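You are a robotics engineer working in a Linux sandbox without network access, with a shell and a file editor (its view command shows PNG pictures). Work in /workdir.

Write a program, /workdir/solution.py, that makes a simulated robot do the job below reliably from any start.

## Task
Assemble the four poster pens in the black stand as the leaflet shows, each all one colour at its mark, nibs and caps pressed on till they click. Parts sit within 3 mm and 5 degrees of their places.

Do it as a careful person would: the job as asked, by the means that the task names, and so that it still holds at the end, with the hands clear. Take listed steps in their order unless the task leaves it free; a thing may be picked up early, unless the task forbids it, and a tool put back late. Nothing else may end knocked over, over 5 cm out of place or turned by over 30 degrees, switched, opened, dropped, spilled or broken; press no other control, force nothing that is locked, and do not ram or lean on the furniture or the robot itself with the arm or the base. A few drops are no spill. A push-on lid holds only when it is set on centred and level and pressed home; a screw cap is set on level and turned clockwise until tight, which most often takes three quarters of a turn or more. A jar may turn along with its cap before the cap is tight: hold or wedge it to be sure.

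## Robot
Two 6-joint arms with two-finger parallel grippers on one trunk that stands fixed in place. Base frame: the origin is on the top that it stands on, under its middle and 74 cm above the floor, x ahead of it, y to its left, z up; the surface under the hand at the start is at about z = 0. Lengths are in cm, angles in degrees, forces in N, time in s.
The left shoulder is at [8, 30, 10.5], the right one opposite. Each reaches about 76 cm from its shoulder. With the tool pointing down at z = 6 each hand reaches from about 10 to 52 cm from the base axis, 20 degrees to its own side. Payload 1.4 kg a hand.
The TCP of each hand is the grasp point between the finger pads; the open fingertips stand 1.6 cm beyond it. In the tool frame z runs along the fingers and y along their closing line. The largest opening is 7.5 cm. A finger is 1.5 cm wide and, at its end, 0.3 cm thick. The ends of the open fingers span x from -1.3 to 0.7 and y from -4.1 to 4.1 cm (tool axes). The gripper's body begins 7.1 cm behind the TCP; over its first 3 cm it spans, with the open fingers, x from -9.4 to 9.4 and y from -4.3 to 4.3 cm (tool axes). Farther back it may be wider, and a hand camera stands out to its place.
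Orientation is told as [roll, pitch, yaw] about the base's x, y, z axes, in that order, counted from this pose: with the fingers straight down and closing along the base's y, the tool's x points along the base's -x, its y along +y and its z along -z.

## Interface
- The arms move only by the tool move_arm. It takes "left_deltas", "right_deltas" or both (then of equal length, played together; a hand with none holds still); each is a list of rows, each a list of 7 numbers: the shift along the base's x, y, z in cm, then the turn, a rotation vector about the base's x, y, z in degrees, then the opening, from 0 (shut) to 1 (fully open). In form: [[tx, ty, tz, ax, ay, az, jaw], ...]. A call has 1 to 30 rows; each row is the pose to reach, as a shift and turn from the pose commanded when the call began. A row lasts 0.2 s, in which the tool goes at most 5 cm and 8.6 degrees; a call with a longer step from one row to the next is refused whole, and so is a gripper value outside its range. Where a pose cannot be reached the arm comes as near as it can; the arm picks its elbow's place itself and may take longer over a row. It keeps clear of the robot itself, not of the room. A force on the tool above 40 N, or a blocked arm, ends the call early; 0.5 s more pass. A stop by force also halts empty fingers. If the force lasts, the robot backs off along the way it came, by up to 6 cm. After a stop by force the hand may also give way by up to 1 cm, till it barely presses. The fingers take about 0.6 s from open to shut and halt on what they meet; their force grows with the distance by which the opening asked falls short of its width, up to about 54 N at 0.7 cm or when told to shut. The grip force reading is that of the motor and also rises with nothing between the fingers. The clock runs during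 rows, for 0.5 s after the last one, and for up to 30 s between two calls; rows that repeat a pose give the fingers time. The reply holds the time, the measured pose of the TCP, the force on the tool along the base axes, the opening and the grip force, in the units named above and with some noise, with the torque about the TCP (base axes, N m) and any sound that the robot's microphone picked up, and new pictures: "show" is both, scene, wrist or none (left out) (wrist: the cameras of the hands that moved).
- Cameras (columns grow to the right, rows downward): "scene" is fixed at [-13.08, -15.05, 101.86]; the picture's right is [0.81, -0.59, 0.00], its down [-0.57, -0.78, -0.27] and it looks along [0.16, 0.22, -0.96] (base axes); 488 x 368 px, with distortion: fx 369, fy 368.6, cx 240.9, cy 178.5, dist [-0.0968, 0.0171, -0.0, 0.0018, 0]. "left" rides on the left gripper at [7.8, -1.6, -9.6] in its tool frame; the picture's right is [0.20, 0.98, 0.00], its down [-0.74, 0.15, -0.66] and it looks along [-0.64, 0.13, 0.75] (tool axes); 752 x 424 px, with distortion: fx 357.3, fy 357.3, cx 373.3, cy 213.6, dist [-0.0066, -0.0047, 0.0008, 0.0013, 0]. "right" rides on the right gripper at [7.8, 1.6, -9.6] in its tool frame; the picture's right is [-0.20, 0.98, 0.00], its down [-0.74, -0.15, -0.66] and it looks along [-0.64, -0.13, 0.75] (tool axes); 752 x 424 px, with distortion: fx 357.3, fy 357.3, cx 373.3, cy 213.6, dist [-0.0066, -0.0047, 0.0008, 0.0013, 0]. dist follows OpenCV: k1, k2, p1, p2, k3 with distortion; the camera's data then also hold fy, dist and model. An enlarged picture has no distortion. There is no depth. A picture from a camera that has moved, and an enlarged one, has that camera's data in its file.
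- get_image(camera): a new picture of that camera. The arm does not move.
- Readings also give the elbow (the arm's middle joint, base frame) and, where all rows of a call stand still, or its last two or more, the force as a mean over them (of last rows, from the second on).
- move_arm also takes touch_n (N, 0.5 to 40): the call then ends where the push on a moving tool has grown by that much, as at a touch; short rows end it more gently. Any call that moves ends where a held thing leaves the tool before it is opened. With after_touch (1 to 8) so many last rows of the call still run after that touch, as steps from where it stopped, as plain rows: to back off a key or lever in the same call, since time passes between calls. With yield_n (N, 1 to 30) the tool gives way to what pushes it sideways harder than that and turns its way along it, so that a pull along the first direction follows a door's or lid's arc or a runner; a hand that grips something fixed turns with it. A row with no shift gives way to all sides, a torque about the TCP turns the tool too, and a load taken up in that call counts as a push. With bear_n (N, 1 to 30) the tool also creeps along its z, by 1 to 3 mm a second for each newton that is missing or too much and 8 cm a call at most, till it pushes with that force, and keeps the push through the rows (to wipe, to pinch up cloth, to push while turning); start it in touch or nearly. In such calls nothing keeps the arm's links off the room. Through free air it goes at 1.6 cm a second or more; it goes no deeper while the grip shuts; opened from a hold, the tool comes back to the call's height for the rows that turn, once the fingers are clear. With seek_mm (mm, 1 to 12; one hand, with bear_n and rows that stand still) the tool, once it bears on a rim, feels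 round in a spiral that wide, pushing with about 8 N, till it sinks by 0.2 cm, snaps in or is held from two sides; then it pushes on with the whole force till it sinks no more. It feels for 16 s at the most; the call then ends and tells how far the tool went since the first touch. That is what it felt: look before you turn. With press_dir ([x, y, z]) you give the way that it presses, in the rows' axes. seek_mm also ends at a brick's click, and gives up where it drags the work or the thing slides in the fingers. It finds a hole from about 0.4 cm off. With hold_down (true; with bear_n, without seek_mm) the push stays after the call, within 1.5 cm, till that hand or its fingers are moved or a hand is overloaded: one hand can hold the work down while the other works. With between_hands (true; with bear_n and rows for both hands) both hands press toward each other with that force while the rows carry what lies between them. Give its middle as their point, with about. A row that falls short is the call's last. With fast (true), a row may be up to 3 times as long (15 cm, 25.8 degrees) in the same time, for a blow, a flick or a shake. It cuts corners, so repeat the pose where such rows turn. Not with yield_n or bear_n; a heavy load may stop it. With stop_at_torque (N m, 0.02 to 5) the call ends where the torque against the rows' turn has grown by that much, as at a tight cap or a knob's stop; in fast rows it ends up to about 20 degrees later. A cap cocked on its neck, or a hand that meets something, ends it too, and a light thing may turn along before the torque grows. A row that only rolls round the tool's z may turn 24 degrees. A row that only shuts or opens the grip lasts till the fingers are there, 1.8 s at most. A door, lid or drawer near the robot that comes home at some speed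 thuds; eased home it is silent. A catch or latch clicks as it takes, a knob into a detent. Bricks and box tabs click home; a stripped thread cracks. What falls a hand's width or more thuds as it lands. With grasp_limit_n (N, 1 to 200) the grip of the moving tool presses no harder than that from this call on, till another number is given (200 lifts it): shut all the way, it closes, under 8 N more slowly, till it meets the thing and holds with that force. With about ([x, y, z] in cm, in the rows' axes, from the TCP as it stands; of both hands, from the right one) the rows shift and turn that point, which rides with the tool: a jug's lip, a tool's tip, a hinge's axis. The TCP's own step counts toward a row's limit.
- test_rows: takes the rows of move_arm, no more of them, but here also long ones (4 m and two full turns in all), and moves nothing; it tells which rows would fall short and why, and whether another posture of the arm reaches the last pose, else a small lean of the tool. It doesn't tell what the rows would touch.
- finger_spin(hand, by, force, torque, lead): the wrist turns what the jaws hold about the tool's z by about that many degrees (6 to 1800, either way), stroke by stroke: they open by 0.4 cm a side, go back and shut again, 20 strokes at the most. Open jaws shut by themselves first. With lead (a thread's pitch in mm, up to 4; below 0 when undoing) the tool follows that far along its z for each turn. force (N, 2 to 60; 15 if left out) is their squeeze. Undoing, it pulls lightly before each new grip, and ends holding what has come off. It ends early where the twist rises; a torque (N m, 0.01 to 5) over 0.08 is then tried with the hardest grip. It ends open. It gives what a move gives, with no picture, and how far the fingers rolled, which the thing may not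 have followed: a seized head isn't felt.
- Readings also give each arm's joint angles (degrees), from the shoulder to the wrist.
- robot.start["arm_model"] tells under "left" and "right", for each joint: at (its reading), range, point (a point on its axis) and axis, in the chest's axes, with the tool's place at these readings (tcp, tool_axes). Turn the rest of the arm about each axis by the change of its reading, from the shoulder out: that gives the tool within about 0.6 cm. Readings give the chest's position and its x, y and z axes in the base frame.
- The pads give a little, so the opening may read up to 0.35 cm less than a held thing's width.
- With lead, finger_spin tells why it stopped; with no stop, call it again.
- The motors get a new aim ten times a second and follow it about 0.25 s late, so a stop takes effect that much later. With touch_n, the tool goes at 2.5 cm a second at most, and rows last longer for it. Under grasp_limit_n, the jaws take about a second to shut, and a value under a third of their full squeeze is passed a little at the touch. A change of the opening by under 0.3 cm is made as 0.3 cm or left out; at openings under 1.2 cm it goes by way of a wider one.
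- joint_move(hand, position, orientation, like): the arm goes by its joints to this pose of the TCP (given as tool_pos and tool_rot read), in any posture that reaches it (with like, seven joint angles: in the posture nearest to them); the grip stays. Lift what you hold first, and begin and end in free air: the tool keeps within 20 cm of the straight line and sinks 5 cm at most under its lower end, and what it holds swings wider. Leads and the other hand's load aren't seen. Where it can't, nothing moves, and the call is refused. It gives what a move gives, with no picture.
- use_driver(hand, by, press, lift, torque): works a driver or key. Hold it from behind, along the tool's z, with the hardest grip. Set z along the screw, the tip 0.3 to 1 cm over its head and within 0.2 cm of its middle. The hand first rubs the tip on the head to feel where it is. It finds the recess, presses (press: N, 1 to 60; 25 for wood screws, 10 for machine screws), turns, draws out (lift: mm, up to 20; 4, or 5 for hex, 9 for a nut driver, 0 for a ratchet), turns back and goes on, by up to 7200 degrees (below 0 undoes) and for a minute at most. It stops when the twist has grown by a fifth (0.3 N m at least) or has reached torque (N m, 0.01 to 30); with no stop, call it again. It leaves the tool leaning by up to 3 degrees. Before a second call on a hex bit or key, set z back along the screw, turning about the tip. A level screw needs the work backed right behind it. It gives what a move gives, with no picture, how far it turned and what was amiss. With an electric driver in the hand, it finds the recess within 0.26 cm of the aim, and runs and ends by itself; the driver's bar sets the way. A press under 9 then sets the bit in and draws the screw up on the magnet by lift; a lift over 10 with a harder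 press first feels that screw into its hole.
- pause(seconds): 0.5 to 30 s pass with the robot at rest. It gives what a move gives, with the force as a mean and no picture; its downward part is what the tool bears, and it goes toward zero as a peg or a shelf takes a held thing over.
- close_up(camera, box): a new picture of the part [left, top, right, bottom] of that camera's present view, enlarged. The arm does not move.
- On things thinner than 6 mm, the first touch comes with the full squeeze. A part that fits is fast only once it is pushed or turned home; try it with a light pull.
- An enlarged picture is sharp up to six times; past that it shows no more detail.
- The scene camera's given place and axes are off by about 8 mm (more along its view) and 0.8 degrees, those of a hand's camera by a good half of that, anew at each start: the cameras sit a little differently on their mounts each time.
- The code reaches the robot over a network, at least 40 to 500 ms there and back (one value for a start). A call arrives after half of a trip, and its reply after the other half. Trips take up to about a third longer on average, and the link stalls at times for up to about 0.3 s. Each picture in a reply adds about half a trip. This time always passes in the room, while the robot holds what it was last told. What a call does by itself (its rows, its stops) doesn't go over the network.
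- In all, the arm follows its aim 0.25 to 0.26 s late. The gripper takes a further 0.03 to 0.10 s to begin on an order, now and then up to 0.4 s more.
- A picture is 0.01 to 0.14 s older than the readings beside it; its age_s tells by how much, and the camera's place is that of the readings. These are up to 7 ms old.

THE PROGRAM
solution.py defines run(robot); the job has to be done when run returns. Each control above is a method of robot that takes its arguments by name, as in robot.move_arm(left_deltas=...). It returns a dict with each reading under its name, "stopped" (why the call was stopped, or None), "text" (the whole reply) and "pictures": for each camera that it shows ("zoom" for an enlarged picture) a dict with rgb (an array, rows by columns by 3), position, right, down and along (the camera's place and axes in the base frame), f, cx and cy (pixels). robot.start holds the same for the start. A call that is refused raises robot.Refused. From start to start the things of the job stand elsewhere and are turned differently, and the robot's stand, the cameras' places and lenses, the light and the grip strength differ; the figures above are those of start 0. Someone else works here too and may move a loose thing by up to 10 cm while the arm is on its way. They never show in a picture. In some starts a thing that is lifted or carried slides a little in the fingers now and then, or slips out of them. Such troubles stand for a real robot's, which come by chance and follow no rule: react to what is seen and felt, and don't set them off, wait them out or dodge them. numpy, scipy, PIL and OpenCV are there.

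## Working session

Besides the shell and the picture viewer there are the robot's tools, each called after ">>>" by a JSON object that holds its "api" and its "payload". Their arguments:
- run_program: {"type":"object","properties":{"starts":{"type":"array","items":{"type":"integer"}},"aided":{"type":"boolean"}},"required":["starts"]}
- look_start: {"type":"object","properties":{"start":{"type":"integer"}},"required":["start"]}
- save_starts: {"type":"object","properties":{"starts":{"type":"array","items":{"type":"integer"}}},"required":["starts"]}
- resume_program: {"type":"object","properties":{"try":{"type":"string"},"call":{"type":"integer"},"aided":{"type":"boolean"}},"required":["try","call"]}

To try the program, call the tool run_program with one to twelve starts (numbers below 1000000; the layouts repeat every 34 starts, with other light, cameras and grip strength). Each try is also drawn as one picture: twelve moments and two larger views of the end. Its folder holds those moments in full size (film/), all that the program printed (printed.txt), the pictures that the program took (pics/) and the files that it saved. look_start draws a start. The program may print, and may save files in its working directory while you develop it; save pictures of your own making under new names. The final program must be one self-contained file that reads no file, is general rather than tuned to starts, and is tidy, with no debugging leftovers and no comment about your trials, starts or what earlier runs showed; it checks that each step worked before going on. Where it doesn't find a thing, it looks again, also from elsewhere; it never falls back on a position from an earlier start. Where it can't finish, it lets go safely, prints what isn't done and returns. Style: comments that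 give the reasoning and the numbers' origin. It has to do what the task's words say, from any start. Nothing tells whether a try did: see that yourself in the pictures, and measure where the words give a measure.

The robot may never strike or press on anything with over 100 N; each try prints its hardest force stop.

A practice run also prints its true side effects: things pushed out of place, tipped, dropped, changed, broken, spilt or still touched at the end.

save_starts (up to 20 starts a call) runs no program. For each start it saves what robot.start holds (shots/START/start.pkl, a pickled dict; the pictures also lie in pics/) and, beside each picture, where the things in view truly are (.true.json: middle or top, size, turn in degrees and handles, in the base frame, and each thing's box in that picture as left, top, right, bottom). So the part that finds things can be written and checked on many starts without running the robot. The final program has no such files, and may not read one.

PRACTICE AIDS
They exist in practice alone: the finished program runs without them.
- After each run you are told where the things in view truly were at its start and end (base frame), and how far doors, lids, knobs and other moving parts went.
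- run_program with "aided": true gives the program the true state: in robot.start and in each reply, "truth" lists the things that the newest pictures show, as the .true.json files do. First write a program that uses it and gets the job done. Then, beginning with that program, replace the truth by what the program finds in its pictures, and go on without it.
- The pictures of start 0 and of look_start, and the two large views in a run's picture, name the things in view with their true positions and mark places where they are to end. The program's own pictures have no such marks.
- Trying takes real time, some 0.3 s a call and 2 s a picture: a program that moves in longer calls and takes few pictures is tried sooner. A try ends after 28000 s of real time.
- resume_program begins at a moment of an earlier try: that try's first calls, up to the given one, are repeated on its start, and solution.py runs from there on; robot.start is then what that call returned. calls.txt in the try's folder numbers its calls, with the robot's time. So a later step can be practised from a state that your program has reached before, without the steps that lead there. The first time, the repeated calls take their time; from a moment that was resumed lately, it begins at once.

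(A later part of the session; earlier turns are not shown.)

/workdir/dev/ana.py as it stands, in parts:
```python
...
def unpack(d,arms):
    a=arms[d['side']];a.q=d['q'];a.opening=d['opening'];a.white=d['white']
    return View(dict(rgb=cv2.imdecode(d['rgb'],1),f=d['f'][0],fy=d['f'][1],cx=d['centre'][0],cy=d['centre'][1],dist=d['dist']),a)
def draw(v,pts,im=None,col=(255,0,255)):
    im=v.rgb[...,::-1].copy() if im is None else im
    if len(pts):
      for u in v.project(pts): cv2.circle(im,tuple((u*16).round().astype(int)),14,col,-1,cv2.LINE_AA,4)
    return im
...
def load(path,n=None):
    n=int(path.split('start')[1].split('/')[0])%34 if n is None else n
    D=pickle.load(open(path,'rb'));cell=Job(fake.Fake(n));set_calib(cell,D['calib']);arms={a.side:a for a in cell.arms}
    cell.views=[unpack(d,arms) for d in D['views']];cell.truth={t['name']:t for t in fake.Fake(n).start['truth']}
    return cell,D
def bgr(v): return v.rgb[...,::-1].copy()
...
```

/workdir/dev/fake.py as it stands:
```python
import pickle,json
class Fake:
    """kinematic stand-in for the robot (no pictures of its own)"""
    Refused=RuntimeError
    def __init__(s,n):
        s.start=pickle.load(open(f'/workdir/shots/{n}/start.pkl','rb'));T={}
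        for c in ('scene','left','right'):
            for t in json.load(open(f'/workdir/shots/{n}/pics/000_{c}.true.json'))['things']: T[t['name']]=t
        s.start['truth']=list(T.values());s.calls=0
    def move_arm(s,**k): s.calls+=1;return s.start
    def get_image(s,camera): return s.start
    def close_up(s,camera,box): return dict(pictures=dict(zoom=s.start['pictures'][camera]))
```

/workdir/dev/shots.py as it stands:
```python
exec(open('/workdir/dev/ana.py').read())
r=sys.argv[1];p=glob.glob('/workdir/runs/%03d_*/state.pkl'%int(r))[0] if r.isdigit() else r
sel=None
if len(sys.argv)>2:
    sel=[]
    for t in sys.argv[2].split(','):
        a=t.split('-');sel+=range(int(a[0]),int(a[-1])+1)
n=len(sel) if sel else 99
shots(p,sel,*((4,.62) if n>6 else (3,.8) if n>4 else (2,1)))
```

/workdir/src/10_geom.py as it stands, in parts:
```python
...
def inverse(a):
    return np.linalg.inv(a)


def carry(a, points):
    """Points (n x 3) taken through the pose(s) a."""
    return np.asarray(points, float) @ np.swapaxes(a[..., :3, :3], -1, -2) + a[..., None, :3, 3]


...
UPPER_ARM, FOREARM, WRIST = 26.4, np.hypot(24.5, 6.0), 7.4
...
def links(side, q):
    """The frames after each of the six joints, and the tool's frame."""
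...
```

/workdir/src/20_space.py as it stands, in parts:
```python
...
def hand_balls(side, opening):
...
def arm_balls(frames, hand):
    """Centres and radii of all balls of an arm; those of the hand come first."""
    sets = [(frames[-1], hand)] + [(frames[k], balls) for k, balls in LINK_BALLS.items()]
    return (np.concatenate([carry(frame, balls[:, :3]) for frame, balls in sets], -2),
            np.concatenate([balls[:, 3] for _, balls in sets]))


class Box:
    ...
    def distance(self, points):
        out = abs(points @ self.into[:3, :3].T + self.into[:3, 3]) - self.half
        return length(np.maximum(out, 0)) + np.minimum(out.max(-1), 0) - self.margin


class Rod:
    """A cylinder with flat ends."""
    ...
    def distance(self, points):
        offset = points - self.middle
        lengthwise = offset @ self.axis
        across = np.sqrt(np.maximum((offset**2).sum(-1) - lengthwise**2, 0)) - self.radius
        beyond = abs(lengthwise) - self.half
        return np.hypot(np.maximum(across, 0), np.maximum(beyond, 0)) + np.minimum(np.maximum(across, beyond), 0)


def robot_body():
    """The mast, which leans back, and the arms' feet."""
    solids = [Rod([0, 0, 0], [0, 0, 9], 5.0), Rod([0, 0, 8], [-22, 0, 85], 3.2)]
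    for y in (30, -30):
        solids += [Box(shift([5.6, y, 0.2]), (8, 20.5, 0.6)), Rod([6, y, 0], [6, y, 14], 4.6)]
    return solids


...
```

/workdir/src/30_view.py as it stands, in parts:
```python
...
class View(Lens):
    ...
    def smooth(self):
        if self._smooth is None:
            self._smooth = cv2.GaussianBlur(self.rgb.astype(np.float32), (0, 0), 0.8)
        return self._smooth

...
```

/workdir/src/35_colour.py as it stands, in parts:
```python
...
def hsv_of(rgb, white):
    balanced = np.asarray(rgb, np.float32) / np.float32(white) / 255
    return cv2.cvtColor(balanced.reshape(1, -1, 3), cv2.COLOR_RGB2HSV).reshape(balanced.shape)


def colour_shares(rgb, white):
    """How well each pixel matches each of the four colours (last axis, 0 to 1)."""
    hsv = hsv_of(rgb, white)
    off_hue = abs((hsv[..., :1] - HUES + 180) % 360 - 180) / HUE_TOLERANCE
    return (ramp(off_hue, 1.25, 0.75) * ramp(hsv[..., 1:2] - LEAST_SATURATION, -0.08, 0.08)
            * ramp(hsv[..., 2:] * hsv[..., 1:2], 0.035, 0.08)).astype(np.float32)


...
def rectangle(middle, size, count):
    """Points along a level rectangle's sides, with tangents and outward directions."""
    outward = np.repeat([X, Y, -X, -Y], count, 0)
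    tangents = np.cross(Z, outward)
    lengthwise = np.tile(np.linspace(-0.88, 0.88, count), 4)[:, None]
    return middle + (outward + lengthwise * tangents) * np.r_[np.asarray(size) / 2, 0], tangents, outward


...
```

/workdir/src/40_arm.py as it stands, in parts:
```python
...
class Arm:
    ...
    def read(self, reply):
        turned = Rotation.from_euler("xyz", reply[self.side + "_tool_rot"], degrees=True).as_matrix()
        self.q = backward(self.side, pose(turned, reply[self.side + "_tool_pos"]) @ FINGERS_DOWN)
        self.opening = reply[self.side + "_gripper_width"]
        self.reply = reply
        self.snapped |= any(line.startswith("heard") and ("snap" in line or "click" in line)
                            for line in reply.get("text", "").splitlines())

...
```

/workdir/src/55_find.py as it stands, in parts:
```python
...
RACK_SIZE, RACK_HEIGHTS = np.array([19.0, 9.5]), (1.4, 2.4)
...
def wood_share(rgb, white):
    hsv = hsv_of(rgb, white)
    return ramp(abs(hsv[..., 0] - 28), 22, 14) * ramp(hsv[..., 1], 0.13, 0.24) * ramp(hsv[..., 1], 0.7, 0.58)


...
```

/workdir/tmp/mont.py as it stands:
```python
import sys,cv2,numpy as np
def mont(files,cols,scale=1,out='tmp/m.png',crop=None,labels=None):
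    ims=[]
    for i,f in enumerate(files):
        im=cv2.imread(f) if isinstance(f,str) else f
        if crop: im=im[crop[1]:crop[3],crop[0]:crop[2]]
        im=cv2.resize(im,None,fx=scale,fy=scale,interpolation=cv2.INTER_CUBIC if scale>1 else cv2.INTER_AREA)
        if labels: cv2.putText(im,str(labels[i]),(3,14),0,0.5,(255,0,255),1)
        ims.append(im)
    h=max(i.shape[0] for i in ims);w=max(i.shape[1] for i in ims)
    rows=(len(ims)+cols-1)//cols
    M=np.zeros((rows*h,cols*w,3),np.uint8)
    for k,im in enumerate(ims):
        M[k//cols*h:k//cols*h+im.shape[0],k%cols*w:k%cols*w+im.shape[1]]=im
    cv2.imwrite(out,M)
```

```bash
cd /workdir; sed -n '/SURVEYED/,$p' runs/020_start7/log.txt | cut -c1-170 | grep -v "^   miss\|rested\|moved"
```

```text
SURVEYED 46 ['yellow barrel']
plan red barrel left lean 13 open 3.10 cost 0.25 0.25 [ 1.02 -0.    8.4 ]
anchor stand f0.93 n150 [ 0.02  0.07  0.01  0.27  0.16 -0.13]
doubt #13 red barrel m0.59 f0.77 n242 [21.45 33.97  0.62] tilt 0.2
inspect #13 red barrel m0.59 f0.77 n242 [21.45 33.97  0.62] tilt 0.2
pick open 3.10 cost 0.36
grip 1.73 25.7 [-0.    0.06  0.03]
anchor stand f0.99 n273 [-0.06  0.07  0.02  0.27  0.1  -0.14]
anchor stand f0.99 n446 [ 0.   -0.01  0.    0.01  0.06 -0.  ]
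held #14 red barrel m0.82 f0.86 n188 [ 9.41 10.01  6.22] tilt 0.5
anchor stand f0.96 n144 [ 0.06 -0.09  0.01 -0.06 -0.03 -0.02]
held #15 red barrel m0.85 f0.89 n187 [9.53 9.72 3.93] tilt 0.1
in [ 0.09 -0.04  0.23] [-0.3, -0.1, 0.0]
anchor stand f0.95 n262 [-0.01  0.08 -0.02  0.12  0.05  0.1 ]
check #16 red barrel m0.89 f0.94 n360 [9.69 9.63 1.08] tilt 0.5
   off [ 0.08 -0.06  0.08]
plan green barrel left lean 13 open 3.10 cost 0.27 0.32 [ 1.02 -0.    8.4 ]
anchor stand f0.94 n237 [0.06 0.04 0.01 0.2  0.08 0.12]
doubt #17 green barrel m0.58 f0.69 n240 [21.97 28.95  0.65] tilt 0.2
inspect #17 green barrel m0.58 f0.69 n240 [21.97 28.95  0.65] tilt 0.2
pick open 3.10 cost 0.38
grip 1.71 25.8 [-0.    0.11  0.05]
anchor stand f0.98 n209 [-0.03  0.02 -0.02  0.26  0.03 -0.  ]
anchor stand f0.99 n406 [ 0.01 -0.    0.01  0.02 -0.04  0.02]
held #18 green barrel m0.74 f0.79 n187 [18.79 14.06  6.11] tilt 1.0
anchor stand f1.00 n186 [0.   0.01 0.02 0.   0.03 0.03]
held #19 green barrel m0.71 f0.77 n180 [18.59 14.02  4.08] tilt 0.6
in [ 0.13 -0.15  0.21] [0.1, -0.4, 0.5]
anchor stand f0.94 n204 [ 0.02 -0.02 -0.02 -0.    0.09  0.07]
check #20 green barrel m0.88 f0.92 n362 [18.75 13.9   1.11] tilt 0.4
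   off [ 0.1  -0.06  0.11]
plan blue barrel left lean 13 open 3.10 cost 0.26 0.31 [1.02 0.   8.4 ]
anchor stand f0.91 n76 [ 0.13  0.1  -0.04  0.1   0.03 -0.17]
doubt #21 blue barrel m0.50 f0.55 n235 [21.19 38.89  0.57] tilt 2.4
inspect #21 blue barrel m0.65 f0.71 n236 [20.86 38.94  0.71] tilt 0.2
near #21 red cap m0.00 f0.00 n60 [22.76 41.39  0.83] tilt 57.9
pick open 3.10 cost 0.56
grip 1.73 25.6 [-0.06  0.06  0.03]
anchor stand f0.97 n165 [-0.07  0.03  0.05  0.25  0.   -0.06]
anchor stand f0.98 n287 [ 0.01 -0.    0.    0.02  0.01 -0.03]
held #22 blue barrel m0.72 f0.77 n190 [23.56 16.11  5.68] tilt 0.5
anchor stand f0.96 n99 [ 0.09 -0.02 -0.02 -0.01  0.06  0.12]
held #23 blue barrel m0.72 f0.77 n190 [23.1  16.05  4.07] tilt 0.2
in [0.02 0.01 0.11] [-0.6, 0.1, 1.9]
anchor stand f0.90 n166 [-0.01  0.04 -0.    0.05  0.05  0.06]
check #24 blue barrel m0.86 f0.90 n361 [23.23 16.06  1.1 ] tilt 0.5
   off [ 0.07 -0.05  0.1 ]
seen #25 yellow barrel m0.50 f0.60 n222 [19.96 43.76  0.12] tilt 2.2
seen #26 yellow barrel m0.34 f0.44 n244 [20.52 44.69  0.1 ] tilt 0.4
seen #27 yellow barrel m0.46 f0.52 n237 [19.82 43.26 -0.03] tilt 0.5
TROUBLE the yellow barrel is nowhere to be seen
seen #28 yellow barrel m0.57 f0.63 n207 [20.04 44.02  0.3 ] tilt 2.3
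seen #29 yellow barrel m0.43 f0.53 n241 [20.23 44.27  0.4 ] tilt 0.3
TROUBLE the yellow barrel is nowhere to be seen
seen #30 yellow barrel m0.38 f0.45 n236 [20.15 43.32 -0.31] tilt 0.5
seen #31 yellow barrel m0.40 f0.46 n151 [19.24 42.59  1.12] tilt 93.1
seen #32 yellow barrel m0.43 f0.53 n211 [20.89 45.13 -0.42] tilt 0.2
TROUBLE the yellow barrel is nowhere to be seen
STAGE DONE barrel 884.7 879.5
plan green core left lean 25 open 2.46 cost 1.02 1.03 [1.2  0.   5.74]
anchor stand f0.00 n0 [ 0. -0.  0.  0.  0. -0.]
anchor rack f0.07 n40 [ 0.    0.41 -0.49 -0.16 -0.15 -0.12]
doubt #33 green core m0.66 f0.72 n108 [15.26 43.47  0.79] tilt 0.3
inspect #33 green core m0.69 f0.74 n108 [16.01 43.7   8.17] tilt 179.8
TROUBLE the green core needs another grip
plan blue core left lean 13 open 2.46 cost 1.27 2.35 [1.11 0.   7.23]
anchor stand f0.00 n0 [ 0. -0.  0.  0.  0. -0.]
anchor rack f0.09 n11 [-0.   -0.08  0.13  0.04 -0.01 -0.01]
doubt #34 blue core m0.00 f0.00 n0 [16.07 33.95  0.  ] tilt 0.3
inspect #34 blue core m0.00 f0.00 n0 [16.07 33.95  0.  ] tilt 0.3
TROUBLE the blue core is not where it was
plan red core None None
TROUBLE there is no grip for the red core
plan red core None None
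TROUBLE there is no grip for the red core
plan green core None None
TROUBLE there is no grip for the green core
seen #35 blue core m0.71 f0.76 n108 [16.32 33.63  0.79] tilt 0.2
plan blue core left lean 13 open 2.46 cost 0.65 2.24 [ 1.11 -0.    7.23]
anchor stand f0.00 n0 [ 0. -0.  0.  0.  0. -0.]
anchor rack f0.15 n46 [ 0.   -0.21  0.34  0.1  -0.09 -0.06]
doubt #36 blue core m0.00 f0.00 n0 [16.32 33.63  0.79] tilt 0.2
inspect #36 blue core m0.00 f0.00 n0 [16.32 33.63  0.79] tilt 0.2
TROUBLE the blue core is not where it was
plan red core None None
TROUBLE there is no grip for the red core
plan green core None None
TROUBLE there is no grip for the green core
seen #37 blue core m0.66 f0.72 n108 [16.24 33.55  0.69] tilt 0.3
seen #38 blue core m0.65 f0.73 n108 [15.89 33.34  1.62] tilt 1.6
seen #39 blue core m0.66 f0.73 n108 [16.25 33.53  8.61] tilt 179.6
seen #40 blue core m0.66 f0.74 n89 [16.3  33.31  8.44] tilt 179.6
seen #41 blue core m0.65 f0.71 n108 [15.98 33.51  0.49] tilt 0.4
seen #42 blue core m0.73 f0.79 n97 [16.23 33.52  0.62] tilt 0.1
plan blue core left lean 13 open 2.46 cost 0.95 2.05 [ 1.11 -0.    7.23]
anchor stand f0.00 n0 [ 0. -0.  0.  0.  0. -0.]
anchor rack f0.10 n10 [ 0.    0.01 -0.01 -0.    0.    0.  ]
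doubt #43 blue core m0.00 f0.00 n0 [16.07 34.    0.  ] tilt 0.1
inspect #43 blue core m0.00 f0.00 n0 [16.07 34.    0.  ] tilt 0.1
TROUBLE the blue core is not where it was
STAGE DONE core 1011.6 879.5
STAGE DONE nib 1011.6 879.5
STAGE DONE cap 1011.6 879.5
```

```bash
cd /workdir; cat dev/ana.py; python3 dev/shots.py runs/020_start7/state.pkl 13,21,25,28,33,34; sed -n '1,/SURVEYED/p' runs/020_start7/log.txt | cut -c1-120
```

```text
import glob,sys,time,json
exec(''.join(open(f).read() for f in sorted(glob.glob('/workdir/src/*.py')))+open('/workdir/dev/common.py').read())
sys.path[:0]=['/workdir/tmp','/workdir/dev']
from mont import mont
import fake
def unpack(d,arms):
    a=arms[d['side']];a.q=d['q'];a.opening=d['opening'];a.white=d['white']
    return View(dict(rgb=cv2.imdecode(d['rgb'],1),f=d['f'][0],fy=d['f'][1],cx=d['centre'][0],cy=d['centre'][1],dist=d['dist']),a)
def draw(v,pts,im=None,col=(255,0,255)):
    im=v.rgb[...,::-1].copy() if im is None else im
    if len(pts):
      for u in v.project(pts): cv2.circle(im,tuple((u*16).round().astype(int)),14,col,-1,cv2.LINE_AA,4)
    return im
def load9(n):
    D=pickle.load(open(f'/workdir/runs/009_start{n}/cal.pkl','rb'));arms={h:Arm(fake.Fake(n),h) for h in SIDES}
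    for F in D['fingers']:
        V=[unpack(d,arms) for d in F];V[0].arm.mount=V[0].arm.finger_mount=find_mount(V)[0]
    sight=[];views=[]
    for P,cmd,dq in D['views']:
        V=[unpack(d,arms) for d in P];views+=V;f=find_stand(V[-1]) or find_stand(V[0])
        if f is None: continue
        f=fit_outline(V,stand_outline(),f.pose,[2]*3+[6]*3,0.15);sight.append((V[0],inverse(V[0].camera)@f.pose,f.covariance))
    return D,arms,views,sight
def load(path,n=None):
    n=int(path.split('start')[1].split('/')[0])%34 if n is None else n
    D=pickle.load(open(path,'rb'));cell=Job(fake.Fake(n));set_calib(cell,D['calib']);arms={a.side:a for a in cell.arms}
    cell.views=[unpack(d,arms) for d in D['views']];cell.truth={t['name']:t for t in fake.Fake(n).start['truth']}
    return cell,D
def bgr(v): return v.rgb[...,::-1].copy()
def fit_params(setg,g,items,its=4,reach=2.5,prior=None,show=True):
    """items: [view, outline factory, pose, prior pose, spread]; per-view poses are free within spread"""
    g=np.array(g,float);n=len(g);g0=g.copy()
    for it in range(its):
        H=np.diag(1/np.array(prior if prior is not None else [1.]*n)**2);b=H@(g0-g);rs=[];fo=[]
        for s in items:
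            v,mk,at,pr,sp=s;setg(g);f=fit_outline([v],mk(),at,sp,0.12 if it<2 else .03,pr);at=s[2]=f.pose;fo.append(f.found)
            P,T,O,suits=mk()(v,at)
            if not len(P): continue
            px=v.project(carry(at,P));nn=unit(v.project(carry(at,P+.01*T))-px)[:,::-1]*[1,-1];nn*=np.sign(((v.project(carry(at,P+.01*O))-px)*nn).sum(1))[:,None]
            r=reach*(3 if it<2 else 1);m,w=find_edges(v,px,nn,r,suits);J=[]
            try:
                for k in range(n):
                    setg(g+1e-6*np.eye(n)[k]);J.append(((v.project(carry(at,mk()(v,at)[0]))-px)*nn).sum(1)/1e-6)
            except ValueError: continue
            for k in range(6): J.append(((v.project(carry(at@twist(1e-4*np.eye(6)[k]),P))-px)*nn).sum(1)/1e-4)
            J=np.array(J).T;w=w/(1+(m/(.3*r))**2)**2/2.25;A=(J.T*w)@J;c=(J.T*w)@m;S=np.diag(1/np.array(sp,float)**2);A[n:,n:]+=S;c[n:]-=S@untwist(inverse(pr)@at)
            K=A[:n,n:]@np.linalg.inv(A[n:,n:]);H=H+A[:n,:n]-K@A[n:,:n];b=b+c[:n]-K@c[n:];rs.append(np.median(abs(m)))
        g=g+np.linalg.solve(H,b)
    setg(g)
    if show: print(len(rs),np.round(g,3).tolist(),'+-',np.round(np.sqrt(np.diag(np.linalg.inv(H))),3).tolist(),'res %.2f found %.2f'%(np.mean(rs),np.mean(fo)))
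    return g
def show_fit(v,outline,at,size=320):
    P,T,O,suits=outline(v,at);px=v.project(carry(at,P));nn=unit(v.project(carry(at,P+.01*T))-px)[:,::-1]*[1,-1];nn*=np.sign(((v.project(carry(at,P+.01*O))-px)*nn).sum(1))[:,None]
    m,w=find_edges(v,px,nn,2.0,suits);c=(px.min(0)+px.max(0))/2;r=max(np.ptp(px,axis=0))/2+10;s=size/2/r
    im=cv2.warpAffine(bgr(v),np.c_[s*np.eye(2),size/2-s*c],(size,size),flags=cv2.INTER_CUBIC)
    for u,mm,ww in zip((px-c)*s+size/2,m,w): cv2.circle(im,tuple((u*16).round().astype(int)),20,(255,255,0) if abs(mm)<1.2 and ww>.15 else (255,0,255) if ww<=.15 else (0,0,0),-1,cv2.LINE_AA,4)
    return im

def shots(path,sel=None,cols=4,scale=.64):
    cell,D=load(path);arms={a.side:a for a in cell.arms};parts={p.name:p for p in cell.parts.values()};out=[]
    for k,(d,local,fits) in enumerate(D['shots']):
        if sel is not None and k not in sel: continue
        arms[d['side']].local=local;v=unpack(d,arms);im=bgr(v)
        for what,name,rel in fits:
            at=v.camera@rel;draw(v,carry(at,parts[name].outline()(v,at)[0]),im,(255,0,255) if what!='target' else (255,255,0))
        cv2.putText(im,'%d %s'%(k,fits[-1][0]),(8,28),0,.9,(0,0,255),2);out.append(cv2.resize(im,(752,424)))
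    mont(out,cols,scale,out='/workdir/tmp/a.png')
seen #0 red barrel m0.59 f0.68 n242 [21.35 34.12  0.66] tilt 0.3
seen #0 green barrel m0.39 f0.60 n215 [21.88 29.08  0.64] tilt 0.4
seen #0 blue barrel m0.21 f0.29 n130 [15.96 32.99  9.03] tilt 178.6
seen #0 red core m0.59 f0.69 n108 [15.62 38.55  0.65] tilt 0.3
seen #0 green core m0.13 f0.19 n78 [23.42 35.33  0.58] tilt 92.3
seen #0 blue core m0.75 f0.81 n97 [16.15 33.55  0.66] tilt 0.3
   flip 0.59 0.43
seen #0 red cap m0.51 f0.59 n119 [22.18 38.67  0.44] tilt 0.7
seen #0 green cap m0.28 f0.34 n118 [23.17 34.5   0.91] tilt 65.7
seen #0 blue cap m0.22 f0.37 n84 [21.08 42.77 -0.1 ] tilt 0.8
seen #0 yellow nib m0.16 f0.24 n83 [18.17 47.44  0.61] tilt 73.4
seen #1 yellow barrel m0.22 f0.38 n238 [20.38 44.52  0.23] tilt 0.4
seen #1 green barrel m0.22 f0.28 n167 [14.25 47.57  0.99] tilt 98.1
seen #1 blue barrel m0.70 f0.82 n205 [20.86 39.15  0.63] tilt 0.3
seen #1 red core m0.19 f0.28 n74 [23.62 44.    0.43] tilt 74.0
seen #1 yellow core m0.20 f0.27 n83 [21.42 48.92  0.67] tilt 90.8
seen #1 green core m0.39 f0.47 n109 [13.05 54.87 -0.91] tilt 76.7
   flip 0.86 0.74
seen #1 red cap m0.79 f0.86 n57 [22.79 41.56  0.62] tilt 57.9
seen #1 yellow cap m0.34 f0.42 n118 [20.88 51.99  0.09] tilt 0.2
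seen #1 green cap m0.31 f0.39 n109 [14.06 48.52  0.06] tilt 0.3
seen #2 yellow barrel m0.20 f0.24 n147 [16.45 28.84  1.36] tilt 123.1
seen #2 green barrel m0.30 f0.51 n204 [21.96 29.11  0.53] tilt 0.6
seen #2 yellow core m0.82 f0.84 n109 [16.66 28.85  0.82] tilt 2.8
seen #2 green core m0.14 f0.19 n89 [22.74 30.52 -0.  ] tilt 0.0
seen #2 green cap m0.30 f0.36 n85 [22.95 35.27  0.72] tilt 83.0
seen #3 red barrel m0.25 f0.37 n99 [15.57 37.35  9.58] tilt 179.4
seen #3 green barrel m0.26 f0.30 n149 [14.26 47.63  0.91] tilt 97.8
seen #3 red core m0.81 f0.85 n87 [15.72 38.52  8.57] tilt 179.7
seen #3 green core m0.37 f0.44 n97 [13.11 54.8  -0.76] tilt 87.5
seen #3 green cap m0.31 f0.39 n104 [14.06 48.78  0.13] tilt 0.3
seen #4 red barrel m0.78 f0.84 n240 [21.43 34.04  0.62] tilt 0.1
seen #4 green barrel m0.70 f0.80 n157 [22.04 28.75  0.16] tilt 1.2
   flip 0.72 0.76
seen #4 blue cap m0.50 f0.76 n124 [23.46 35.13  3.47] tilt 141.3
seen #4 red nib m0.04 f0.11 n92 [16.12 34.49  1.05] tilt 103.7
seen #4 yellow nib m0.08 f0.18 n131 [27.76 42.3   0.97] tilt 97.6
seen #4 blue nib m0.10 f0.17 n125 [20.22 24.72  2.06] tilt 116.8
seen #5 green core m0.81 f0.85 n109 [15.17 43.44  0.8 ] tilt 0.7
seen #5 red nib m0.10 f0.18 n74 [16.81 35.58 -0.01] tilt 0.1
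seen #5 yellow nib m0.10 f0.18 n106 [19.55 42.22  1.03] tilt 92.2
seen #5 blue nib m0.04 f0.06 n99 [18.86 23.55  0.99] tilt 100.1
   flip 0.7 0.7
seen #6 blue cap m0.57 f0.70 n70 [24.62 33.17  0.58] tilt 58.8
seen #6 red nib m0.00 f0.41 n22 [15.41 30.77  1.1 ] tilt 97.1
seen #7 yellow barrel m0.53 f0.62 n233 [19.83 44.11 -0.24] tilt 1.0
seen #7 yellow cap m0.37 f0.48 n119 [16.56 45.13  0.57] tilt 82.6
seen #8 red nib m0.12 f0.20 n97 [14.82 36.61  1.27] tilt 110.0
seen #9 yellow barrel m0.30 f0.36 n157 [ 21.3  -12.18   3.49] tilt 109.4
   flip 0.97 0.64
seen #9 yellow cap m0.95 f0.97 n119 [ 20.86 -13.62   1.73] tilt 0.6
   flip 0.92 0.56
seen #9 green cap m0.89 f0.92 n106 [ 20.79 -18.84   1.47] tilt 0.3
   flip 1.0 0.68
seen #9 blue cap m0.98 f1.00 n118 [20.2  -8.04  2.58] tilt 90.4
seen #9 red nib m0.87 f0.99 n129 [ 15.63 -18.68   0.83] tilt 0.2
seen #9 yellow nib m0.82 f0.90 n141 [15.64 -8.74  0.78] tilt 0.2
seen #9 blue nib m0.79 f0.94 n147 [ 15.61 -13.75   0.75] tilt 0.1
seen #10 green nib m0.05 f0.15 n102 [27.18 34.38  1.02] tilt 121.9
seen #11 green nib m0.19 f0.35 n85 [ 23.4  -20.53   1.02] tilt 101.4
seen #12 green nib m0.73 f0.86 n150 [12.62 -0.11  1.  ] tilt 100.0
SURVEYED 46 ['yellow barrel']
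```

View /workdir/tmp/a.png

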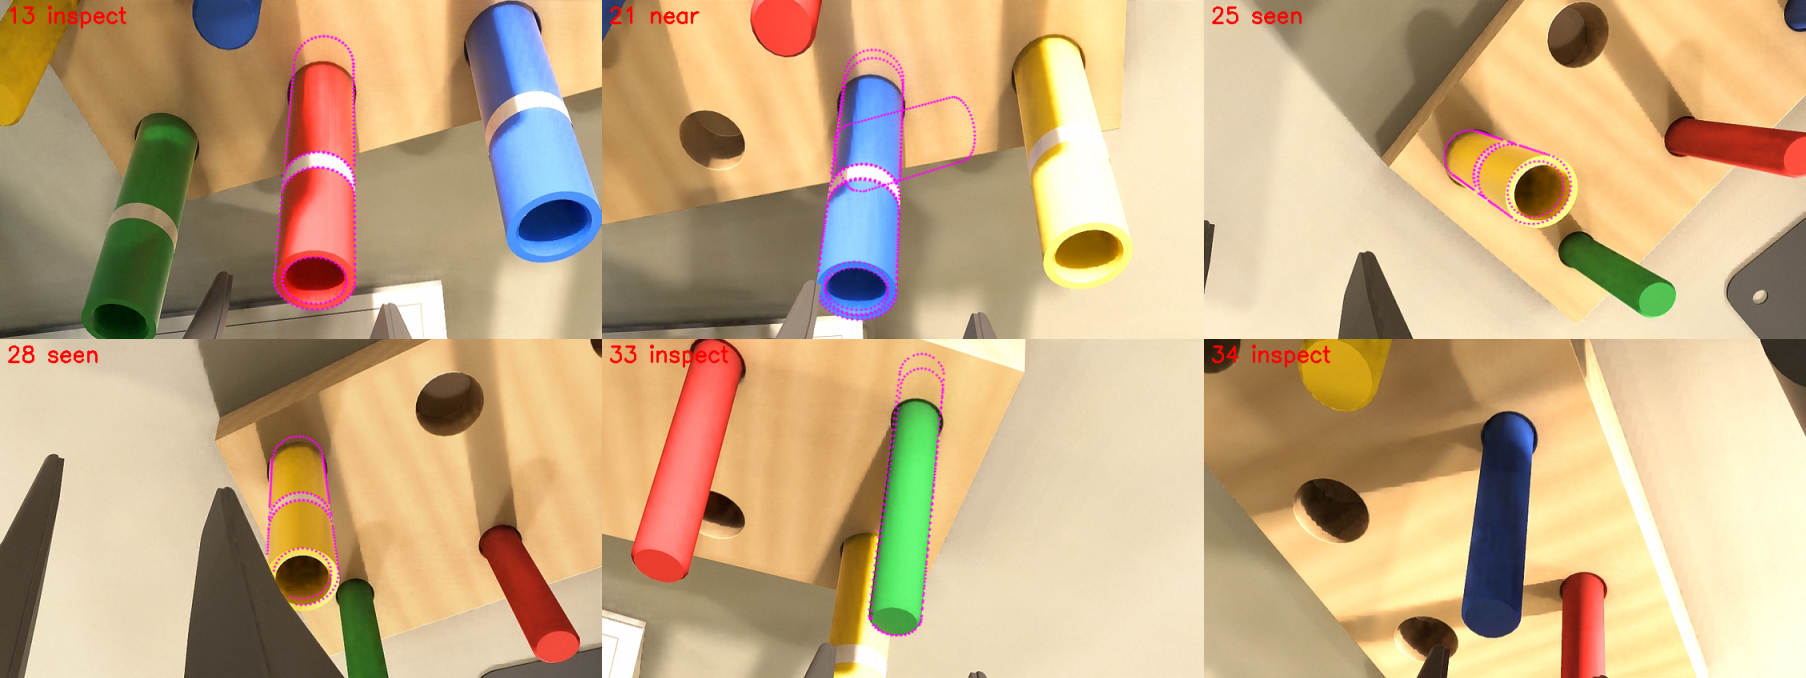

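```bash
cd /workdir; cat > tmp/r1.py <<'EOF'
exec(open('/workdir/dev/ana.py').read())
cell,D=load(sys.argv[1])
for r in cell.racks: print(r.top[:3,3],np.degrees(np.arctan2(r.top[1,0],r.top[0,0])))
print({k:(v['middle'],v.get('turn')) for k,v in cell.truth.items() if 'rack' in k})
views=cell.views[:int(sys.argv[2])]
out=[]
for v in views:
    im=bgr(v)
    for r in cell.racks: draw(v,carry(r.top,rectangle([0,0,0],RACK_SIZE,30)[0]),im)
    out.append(im)
mont(out,4,.6,out='/workdir/tmp/a.png')
EOF
python3 tmp/r1.py runs/020_start7/state.pkl 16; sed -n 1,60p src/35_colour.py
```

```text
[11.52 77.06  1.4 ] 179.74475009605013
[ 18.28 -11.34   1.4 ] -90.10642385761102

# Hue (degrees), its tolerance and the least saturation of the four colours once the light's cast is
# taken out. Yellow needs the most saturation, to tell it from the wooden racks (hue 30, 0.2 to 0.5).
HUES = np.float32([0, 50, 130, 220])
HUE_TOLERANCE = np.float32([17, 14, 28, 24])
LEAST_SATURATION = np.float32([0.42, 0.52, 0.33, 0.33])
TINTS = unit(np.array([[2.0, -1, -1], [1, 1, -2], [-1, 2, -1], [-1, 0, 1]]))  # the colours' directions from grey


def ramp(value, low, high):
    return np.clip((value - low) / (high - low), 0, 1)


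def white_of(rgb):
    """The light's colour: the table and the leaflet are grey and fill most of any picture."""
    pixels = rgb[::6, ::6].reshape(-1, 3).astype(float)
    top, low = pixels.max(1), pixels.min(1)
    grey = (top > 70) & (top < 245) & (low > 0.62 * top)
    return np.median(pixels[grey] / top[grey, None], 0) if grey.sum() > 300 else None


def hsv_of(rgb, white):
    balanced = np.asarray(rgb, np.float32) / np.float32(white) / 255
    return cv2.cvtColor(balanced.reshape(1, -1, 3), cv2.COLOR_RGB2HSV).reshape(balanced.shape)


def colour_shares(rgb, white):
    """How well each pixel matches each of the four colours (last axis, 0 to 1)."""
    hsv = hsv_of(rgb, white)
    off_hue = abs((hsv[..., :1] - HUES + 180) % 360 - 180) / HUE_TOLERANCE
    return (ramp(off_hue, 1.25, 0.75) * ramp(hsv[..., 1:2] - LEAST_SATURATION, -0.08, 0.08)
            * ramp(hsv[..., 2:] * hsv[..., 1:2], 0.035, 0.08)).astype(np.float32)


def shares_of(view):
    if view._shares is None:
        view._shares = colour_shares(view.smooth, view.white)
    return view._shares


def brighter_outside(inner, outer):
    return ramp(outer.sum(-1) / (inner.sum(-1) + 1), 1.0, 1.25)


def finger_outline(view, _at=None):
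    """The fingers' outer edges and tips, in the tool frame."""
    z = np.r_[np.linspace(1.4, 0, 12), np.linspace(-0.25, -4.8, 22)]
    points, tangents, outward = [], [], []
    for s in (-1, 1):
        edge, next_edge = (np.c_[np.full(len(z), FINGER_FRONT), s * (view.opening / 2 + finger_at(at)[1]), at]
                           for at in (z, z - 0.01))
        points += [edge, [[FINGER_FRONT - 0.08, s * (view.opening / 2 + y), 1.58] for y in (0.08, 0.11, 0.14, 0.17)]]
        tangents += [unit(next_edge - edge), [Y] * 4]
        outward += [[s * Y] * len(z), [Z] * 4]
    return np.vstack(points), np.vstack(tangents), np.vstack(outward), brighter_outside


def find_mount(views):
    """Where the camera sits on the hand (it is up to 1.3 cm off), from the fingers in its pictures."""
    shifts = grid(*[np.arange(-1.56, 1.6, 0.12)] * 3)Traceback (most recent call last):
  File "/workdir/tmp/r1.py", line 4, in <module>
    print({k:(v['middle'],v.get('turn')) for k,v in cell.truth.items() if 'rack' in k})
              ~^^^^^^^^^^
KeyError: 'middle'
```

View /workdir/tmp/a.png

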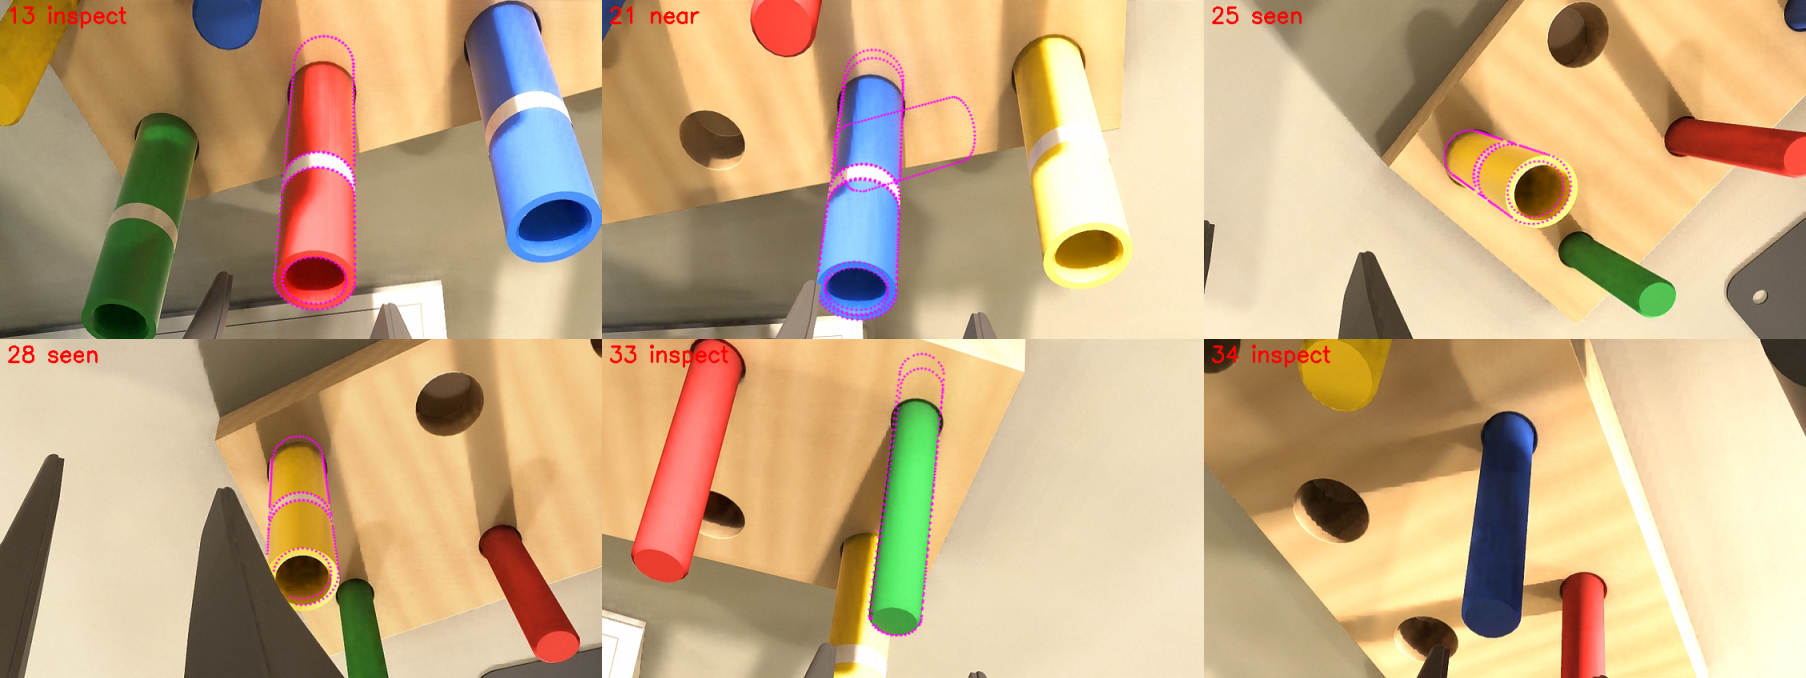

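```bash
cd /workdir; sed -i '/cell.truth.items/d' tmp/r1.py; python3 tmp/r1.py runs/020_start7/state.pkl 16
```

```text
[11.52 77.06  1.4 ] 179.74475009605013
[ 18.28 -11.34   1.4 ] -90.10642385761102
```

View /workdir/tmp/a.png

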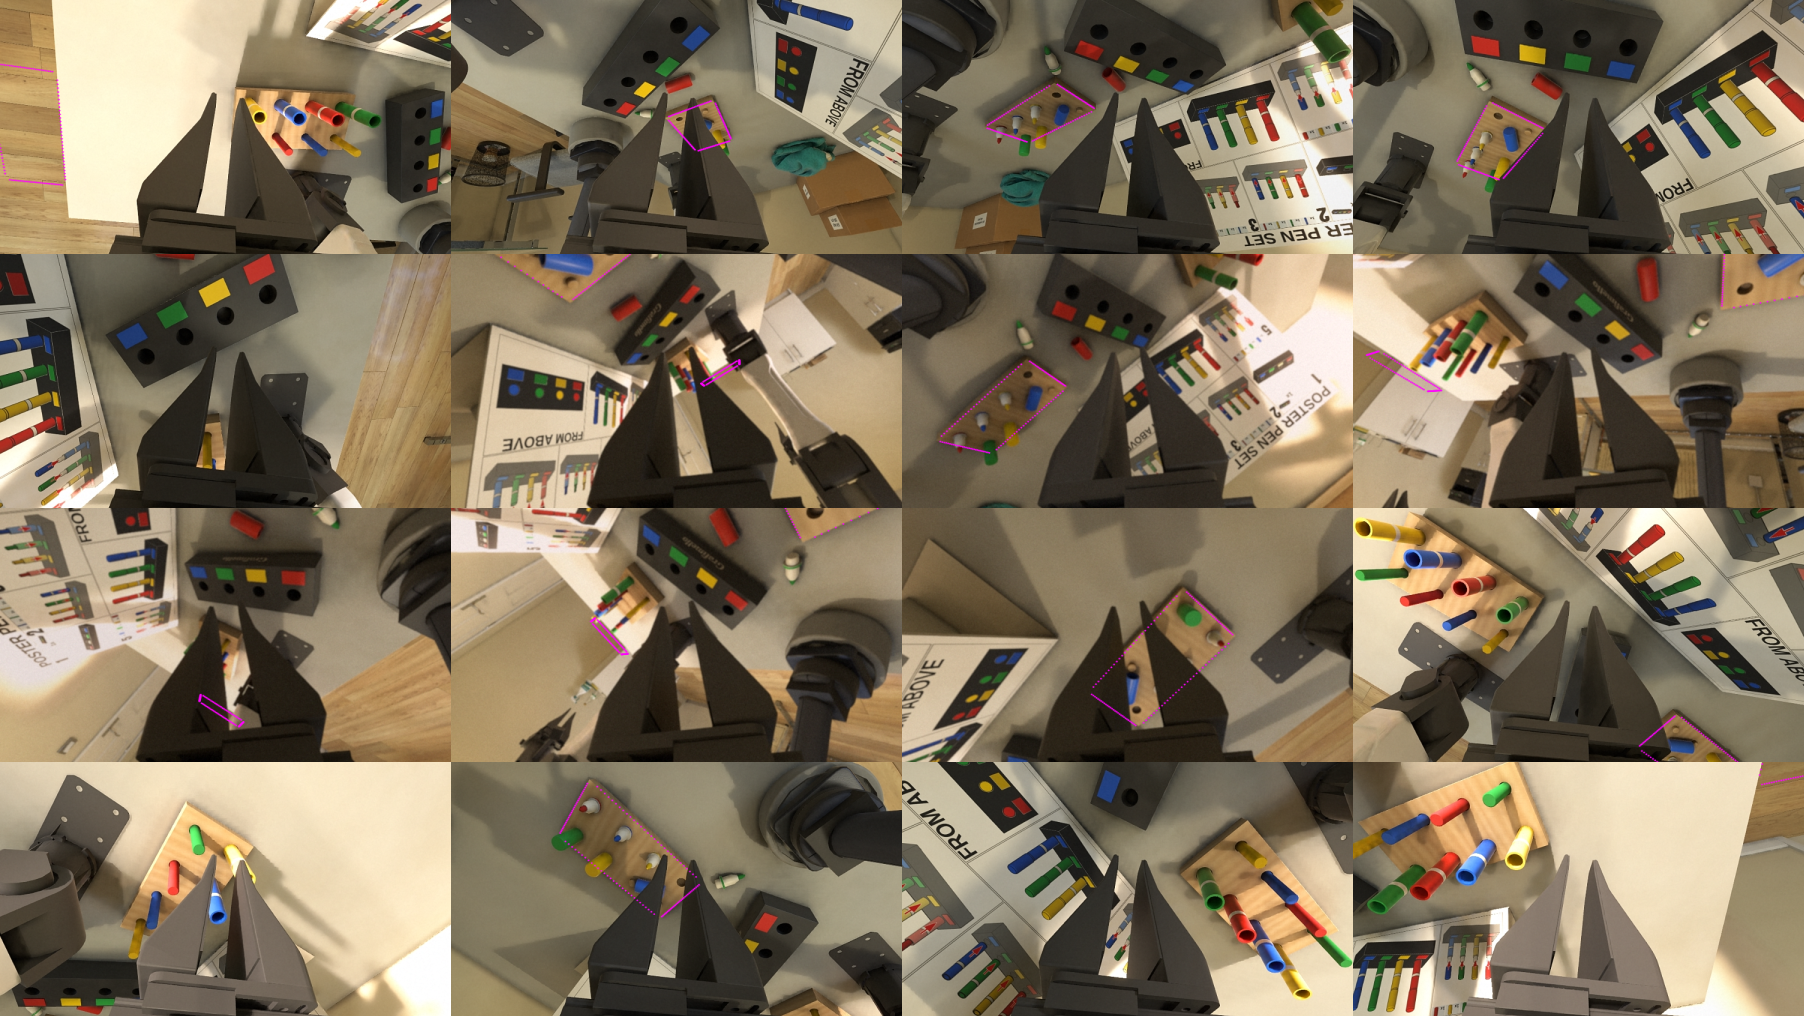

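```bash
cd /workdir; cat > tmp/c1.py <<'EOF'
exec(open('/workdir/dev/ana.py').read())
cell,D=load('runs/020_start7/state.pkl');arms={a.side:a for a in cell.arms}
def show(v,pts):
    print('white',v.white)
    for n,(x,y) in pts.items():
        c=v.smooth[int(y),int(x)];print('  ',n,c.round(),hsv_of(c[None],v.white)[0],colour_shares(c[None],v.white)[0][1].round(2),'wood',wood_share(c[None],v.white)[0].round(2))
s=1/.8
v=unpack(D['shots'][21][0],arms);show(v,dict(ysun=((1090-602)*s,190*s),ysun2=((1075-602)*s,100*s),yrim=((1087-602)*s,280*s),wsun=((1100-602)*s,20*s),wsun2=((960-602)*s,40*s),table=((1160-602)*s,100*s),bsun=((870-602)*s,230*s)))
v=unpack(D['shots'][25][0],arms);show(v,dict(ysun=((1515-1204)*s,160*s),yrim=((1572-1204)*s,185*s),wsun=((1700-1204)*s,30*s),wsun2=((1480-1204)*s,210*s),table=((1350-1204)*s,100*s)))
v=unpack(D['shots'][34][0],arms);show(v,dict(wsun=((1500-1204)*s,(660-339)*s),wsun2=((1600-1204)*s,(430-339)*s),table=((1280-1204)*s,(600-339)*s)))
v=cell.views[15];s=1/.6;show(v,dict(ysun=((1524-1353)*s,(838-762)*s),wsun=((1520-1353)*s,(790-762)*s),table=((1650-1353)*s,(800-762)*s)))
cell,D=load('runs/020_start17/state.pkl');arm=cell.arms[0];cell.surveyed=True
T=D['trace'];log=open('runs/020_start17/log.txt').read().split('\n')
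for t in T:
    if t[3]<len(log) and 'TEXT left hand out' in log[t[3]]:
        print(t[1],t[2]);q=t[1];hand=hand_balls('left',2.46);fr=links('left',q);c,r=arm_balls(fr,hand)
        for k,s in enumerate(robot_body()):
            g=s.distance(c)-r;print(k,g.min().round(2),g.argmin(),len(hand),c[g.argmin()])
        up=carry(inverse(fr[1]),c[:len(hand)]);g=Rod([0,0,0],[0,0,UPPER_ARM],4.2).distance(up)-r[:len(hand)];print('own',g.min(),hand[g.argmin()],up[g.argmin()])
EOF
python3 tmp/c1.py
```

```text
white [1.   0.92 0.78]
   ysun [254. 254. 250.] [219.53   0.21   1.26] 0.0 wood 0.0
   ysun2 [255. 254. 240.] [214.85   0.17   1.21] 0.0 wood 0.0
   yrim [254. 254. 190.] [103.56   0.12   1.09] 0.0 wood 0.0
   wsun [254. 239. 168.] [68.64  0.17  1.02] 0.0 wood 0.0
   wsun2 [255. 207. 142.] [35.58  0.28  1.  ] 0.0 wood 1.0
   table [253. 235. 200.] [201.28   0.02   1.01] 0.0 wood 0.0
   bsun [135. 201. 254.] [213.61   0.59   1.28] 0.0 wood 0.0
white [1.   0.92 0.78]
   ysun [234. 176.  42.] [45.63  0.77  0.92] 1.0 wood 0.0
   yrim [254. 253. 134.] [72.06  0.37  1.08] 0.0 wood 0.0
   wsun [255. 219. 151.] [42.89  0.24  1.  ] 0.0 wood 0.89
   wsun2 [253. 228. 157.] [53.67  0.21  0.99] 0.0 wood 0.0
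   table [161. 145. 113.] [45.66  0.1   0.63] 0.0 wood 0.0
white [1.   0.91 0.75]
   wsun [254. 233. 159.] [63.76  0.18  1.01] 0.0 wood 0.0
   wsun2 [255. 232. 162.] [61.46  0.16  1.  ] 0.0 wood 0.0
   table [188. 169. 130.] [53.35  0.08  0.74] 0.0 wood 0.0
white [1.   0.91 0.78]
   ysun [254. 254. 216.] [174.02   0.09   1.09] 0.0 wood 0.0
   wsun [250. 204. 134.] [39.29  0.32  0.98] 0.0 wood 1.0
   table [243. 228. 195.] [173.75   0.02   0.98] 0.0 wood 0.0
[-18.87 -39.76 137.13  79.78  15.82  67.53] [-18.67 -39.41 136.58  80.08  15.67  67.18]
0 14.93 213 214 [ 9.78 17.38 16.96]
1 15.84 213 214 [ 9.78 17.38 16.96]
2 8.28 11 214 [14.15 28.32  7.42]
3 1.28 163 214 [11.56 28.11 14.09]
4 38.61 213 214 [ 9.78 17.38 16.96]
5 41.03 213 214 [ 9.78 17.38 16.96]
own 1.0746524350826574 [ 0.6   3.64 -5.2   0.  ] [5.27 0.01 0.28]
[-18.77 -40.13 140.6   76.5   15.7   67.34] [-18.63 -39.46 138.29  78.45  15.67  67.24]
0 14.31 213 214 [ 9.8  17.38 15.51]
1 15.63 213 214 [ 9.8  17.38 15.51]
2 7.13 11 214 [14.19 28.3   5.95]
3 1.08 199 214 [12.46 28.39 14.99]
4 38.05 213 214 [ 9.8  17.38 15.51]
5 40.96 213 214 [ 9.8  17.38 15.51]
own 0.7170738973310742 [ 0.6   3.68 -6.2   0.  ] [ 4.9  -0.25 -0.11]
[-18.85 -38.14 136.63  79.87  15.31  68.77] [-18.6  -38.5  136.58  79.88  15.75  68.64]
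0 14.96 213 214 [10.27 17.06 17.08]
1 15.87 213 214 [10.27 17.06 17.08]
2 8.33 11 214 [14.23 28.06  7.43]
3 1.58 163 214 [11.77 27.81 14.13]
4 38.38 213 214 [10.27 17.06 17.08]
5 40.76 213 214 [10.27 17.06 17.08]
own 1.2803653296435753 [ 0.6   3.22 -4.2   0.  ] [ 5.24 -0.09 -0.75]
[-18.66 -39.03 140.1   76.88  15.23  68.14] [-18.   -38.7  138.46  77.92  15.49  67.69]
0 14.34 213 214 [10.06 17.18 15.69]
1 15.64 213 214 [10.06 17.18 15.69]
2 7.15 11 214 [14.14 28.12  6.03]
3 1.24 199 214 [12.55 28.22 15.09]
4 37.94 213 214 [10.06 17.18 15.69]
5 40.79 213 214 [10.06 17.18 15.69]
own 0.8725871242898892 [ 0.6   3.64 -5.2   0.  ] [ 4.53 -0.17 -0.81]
```

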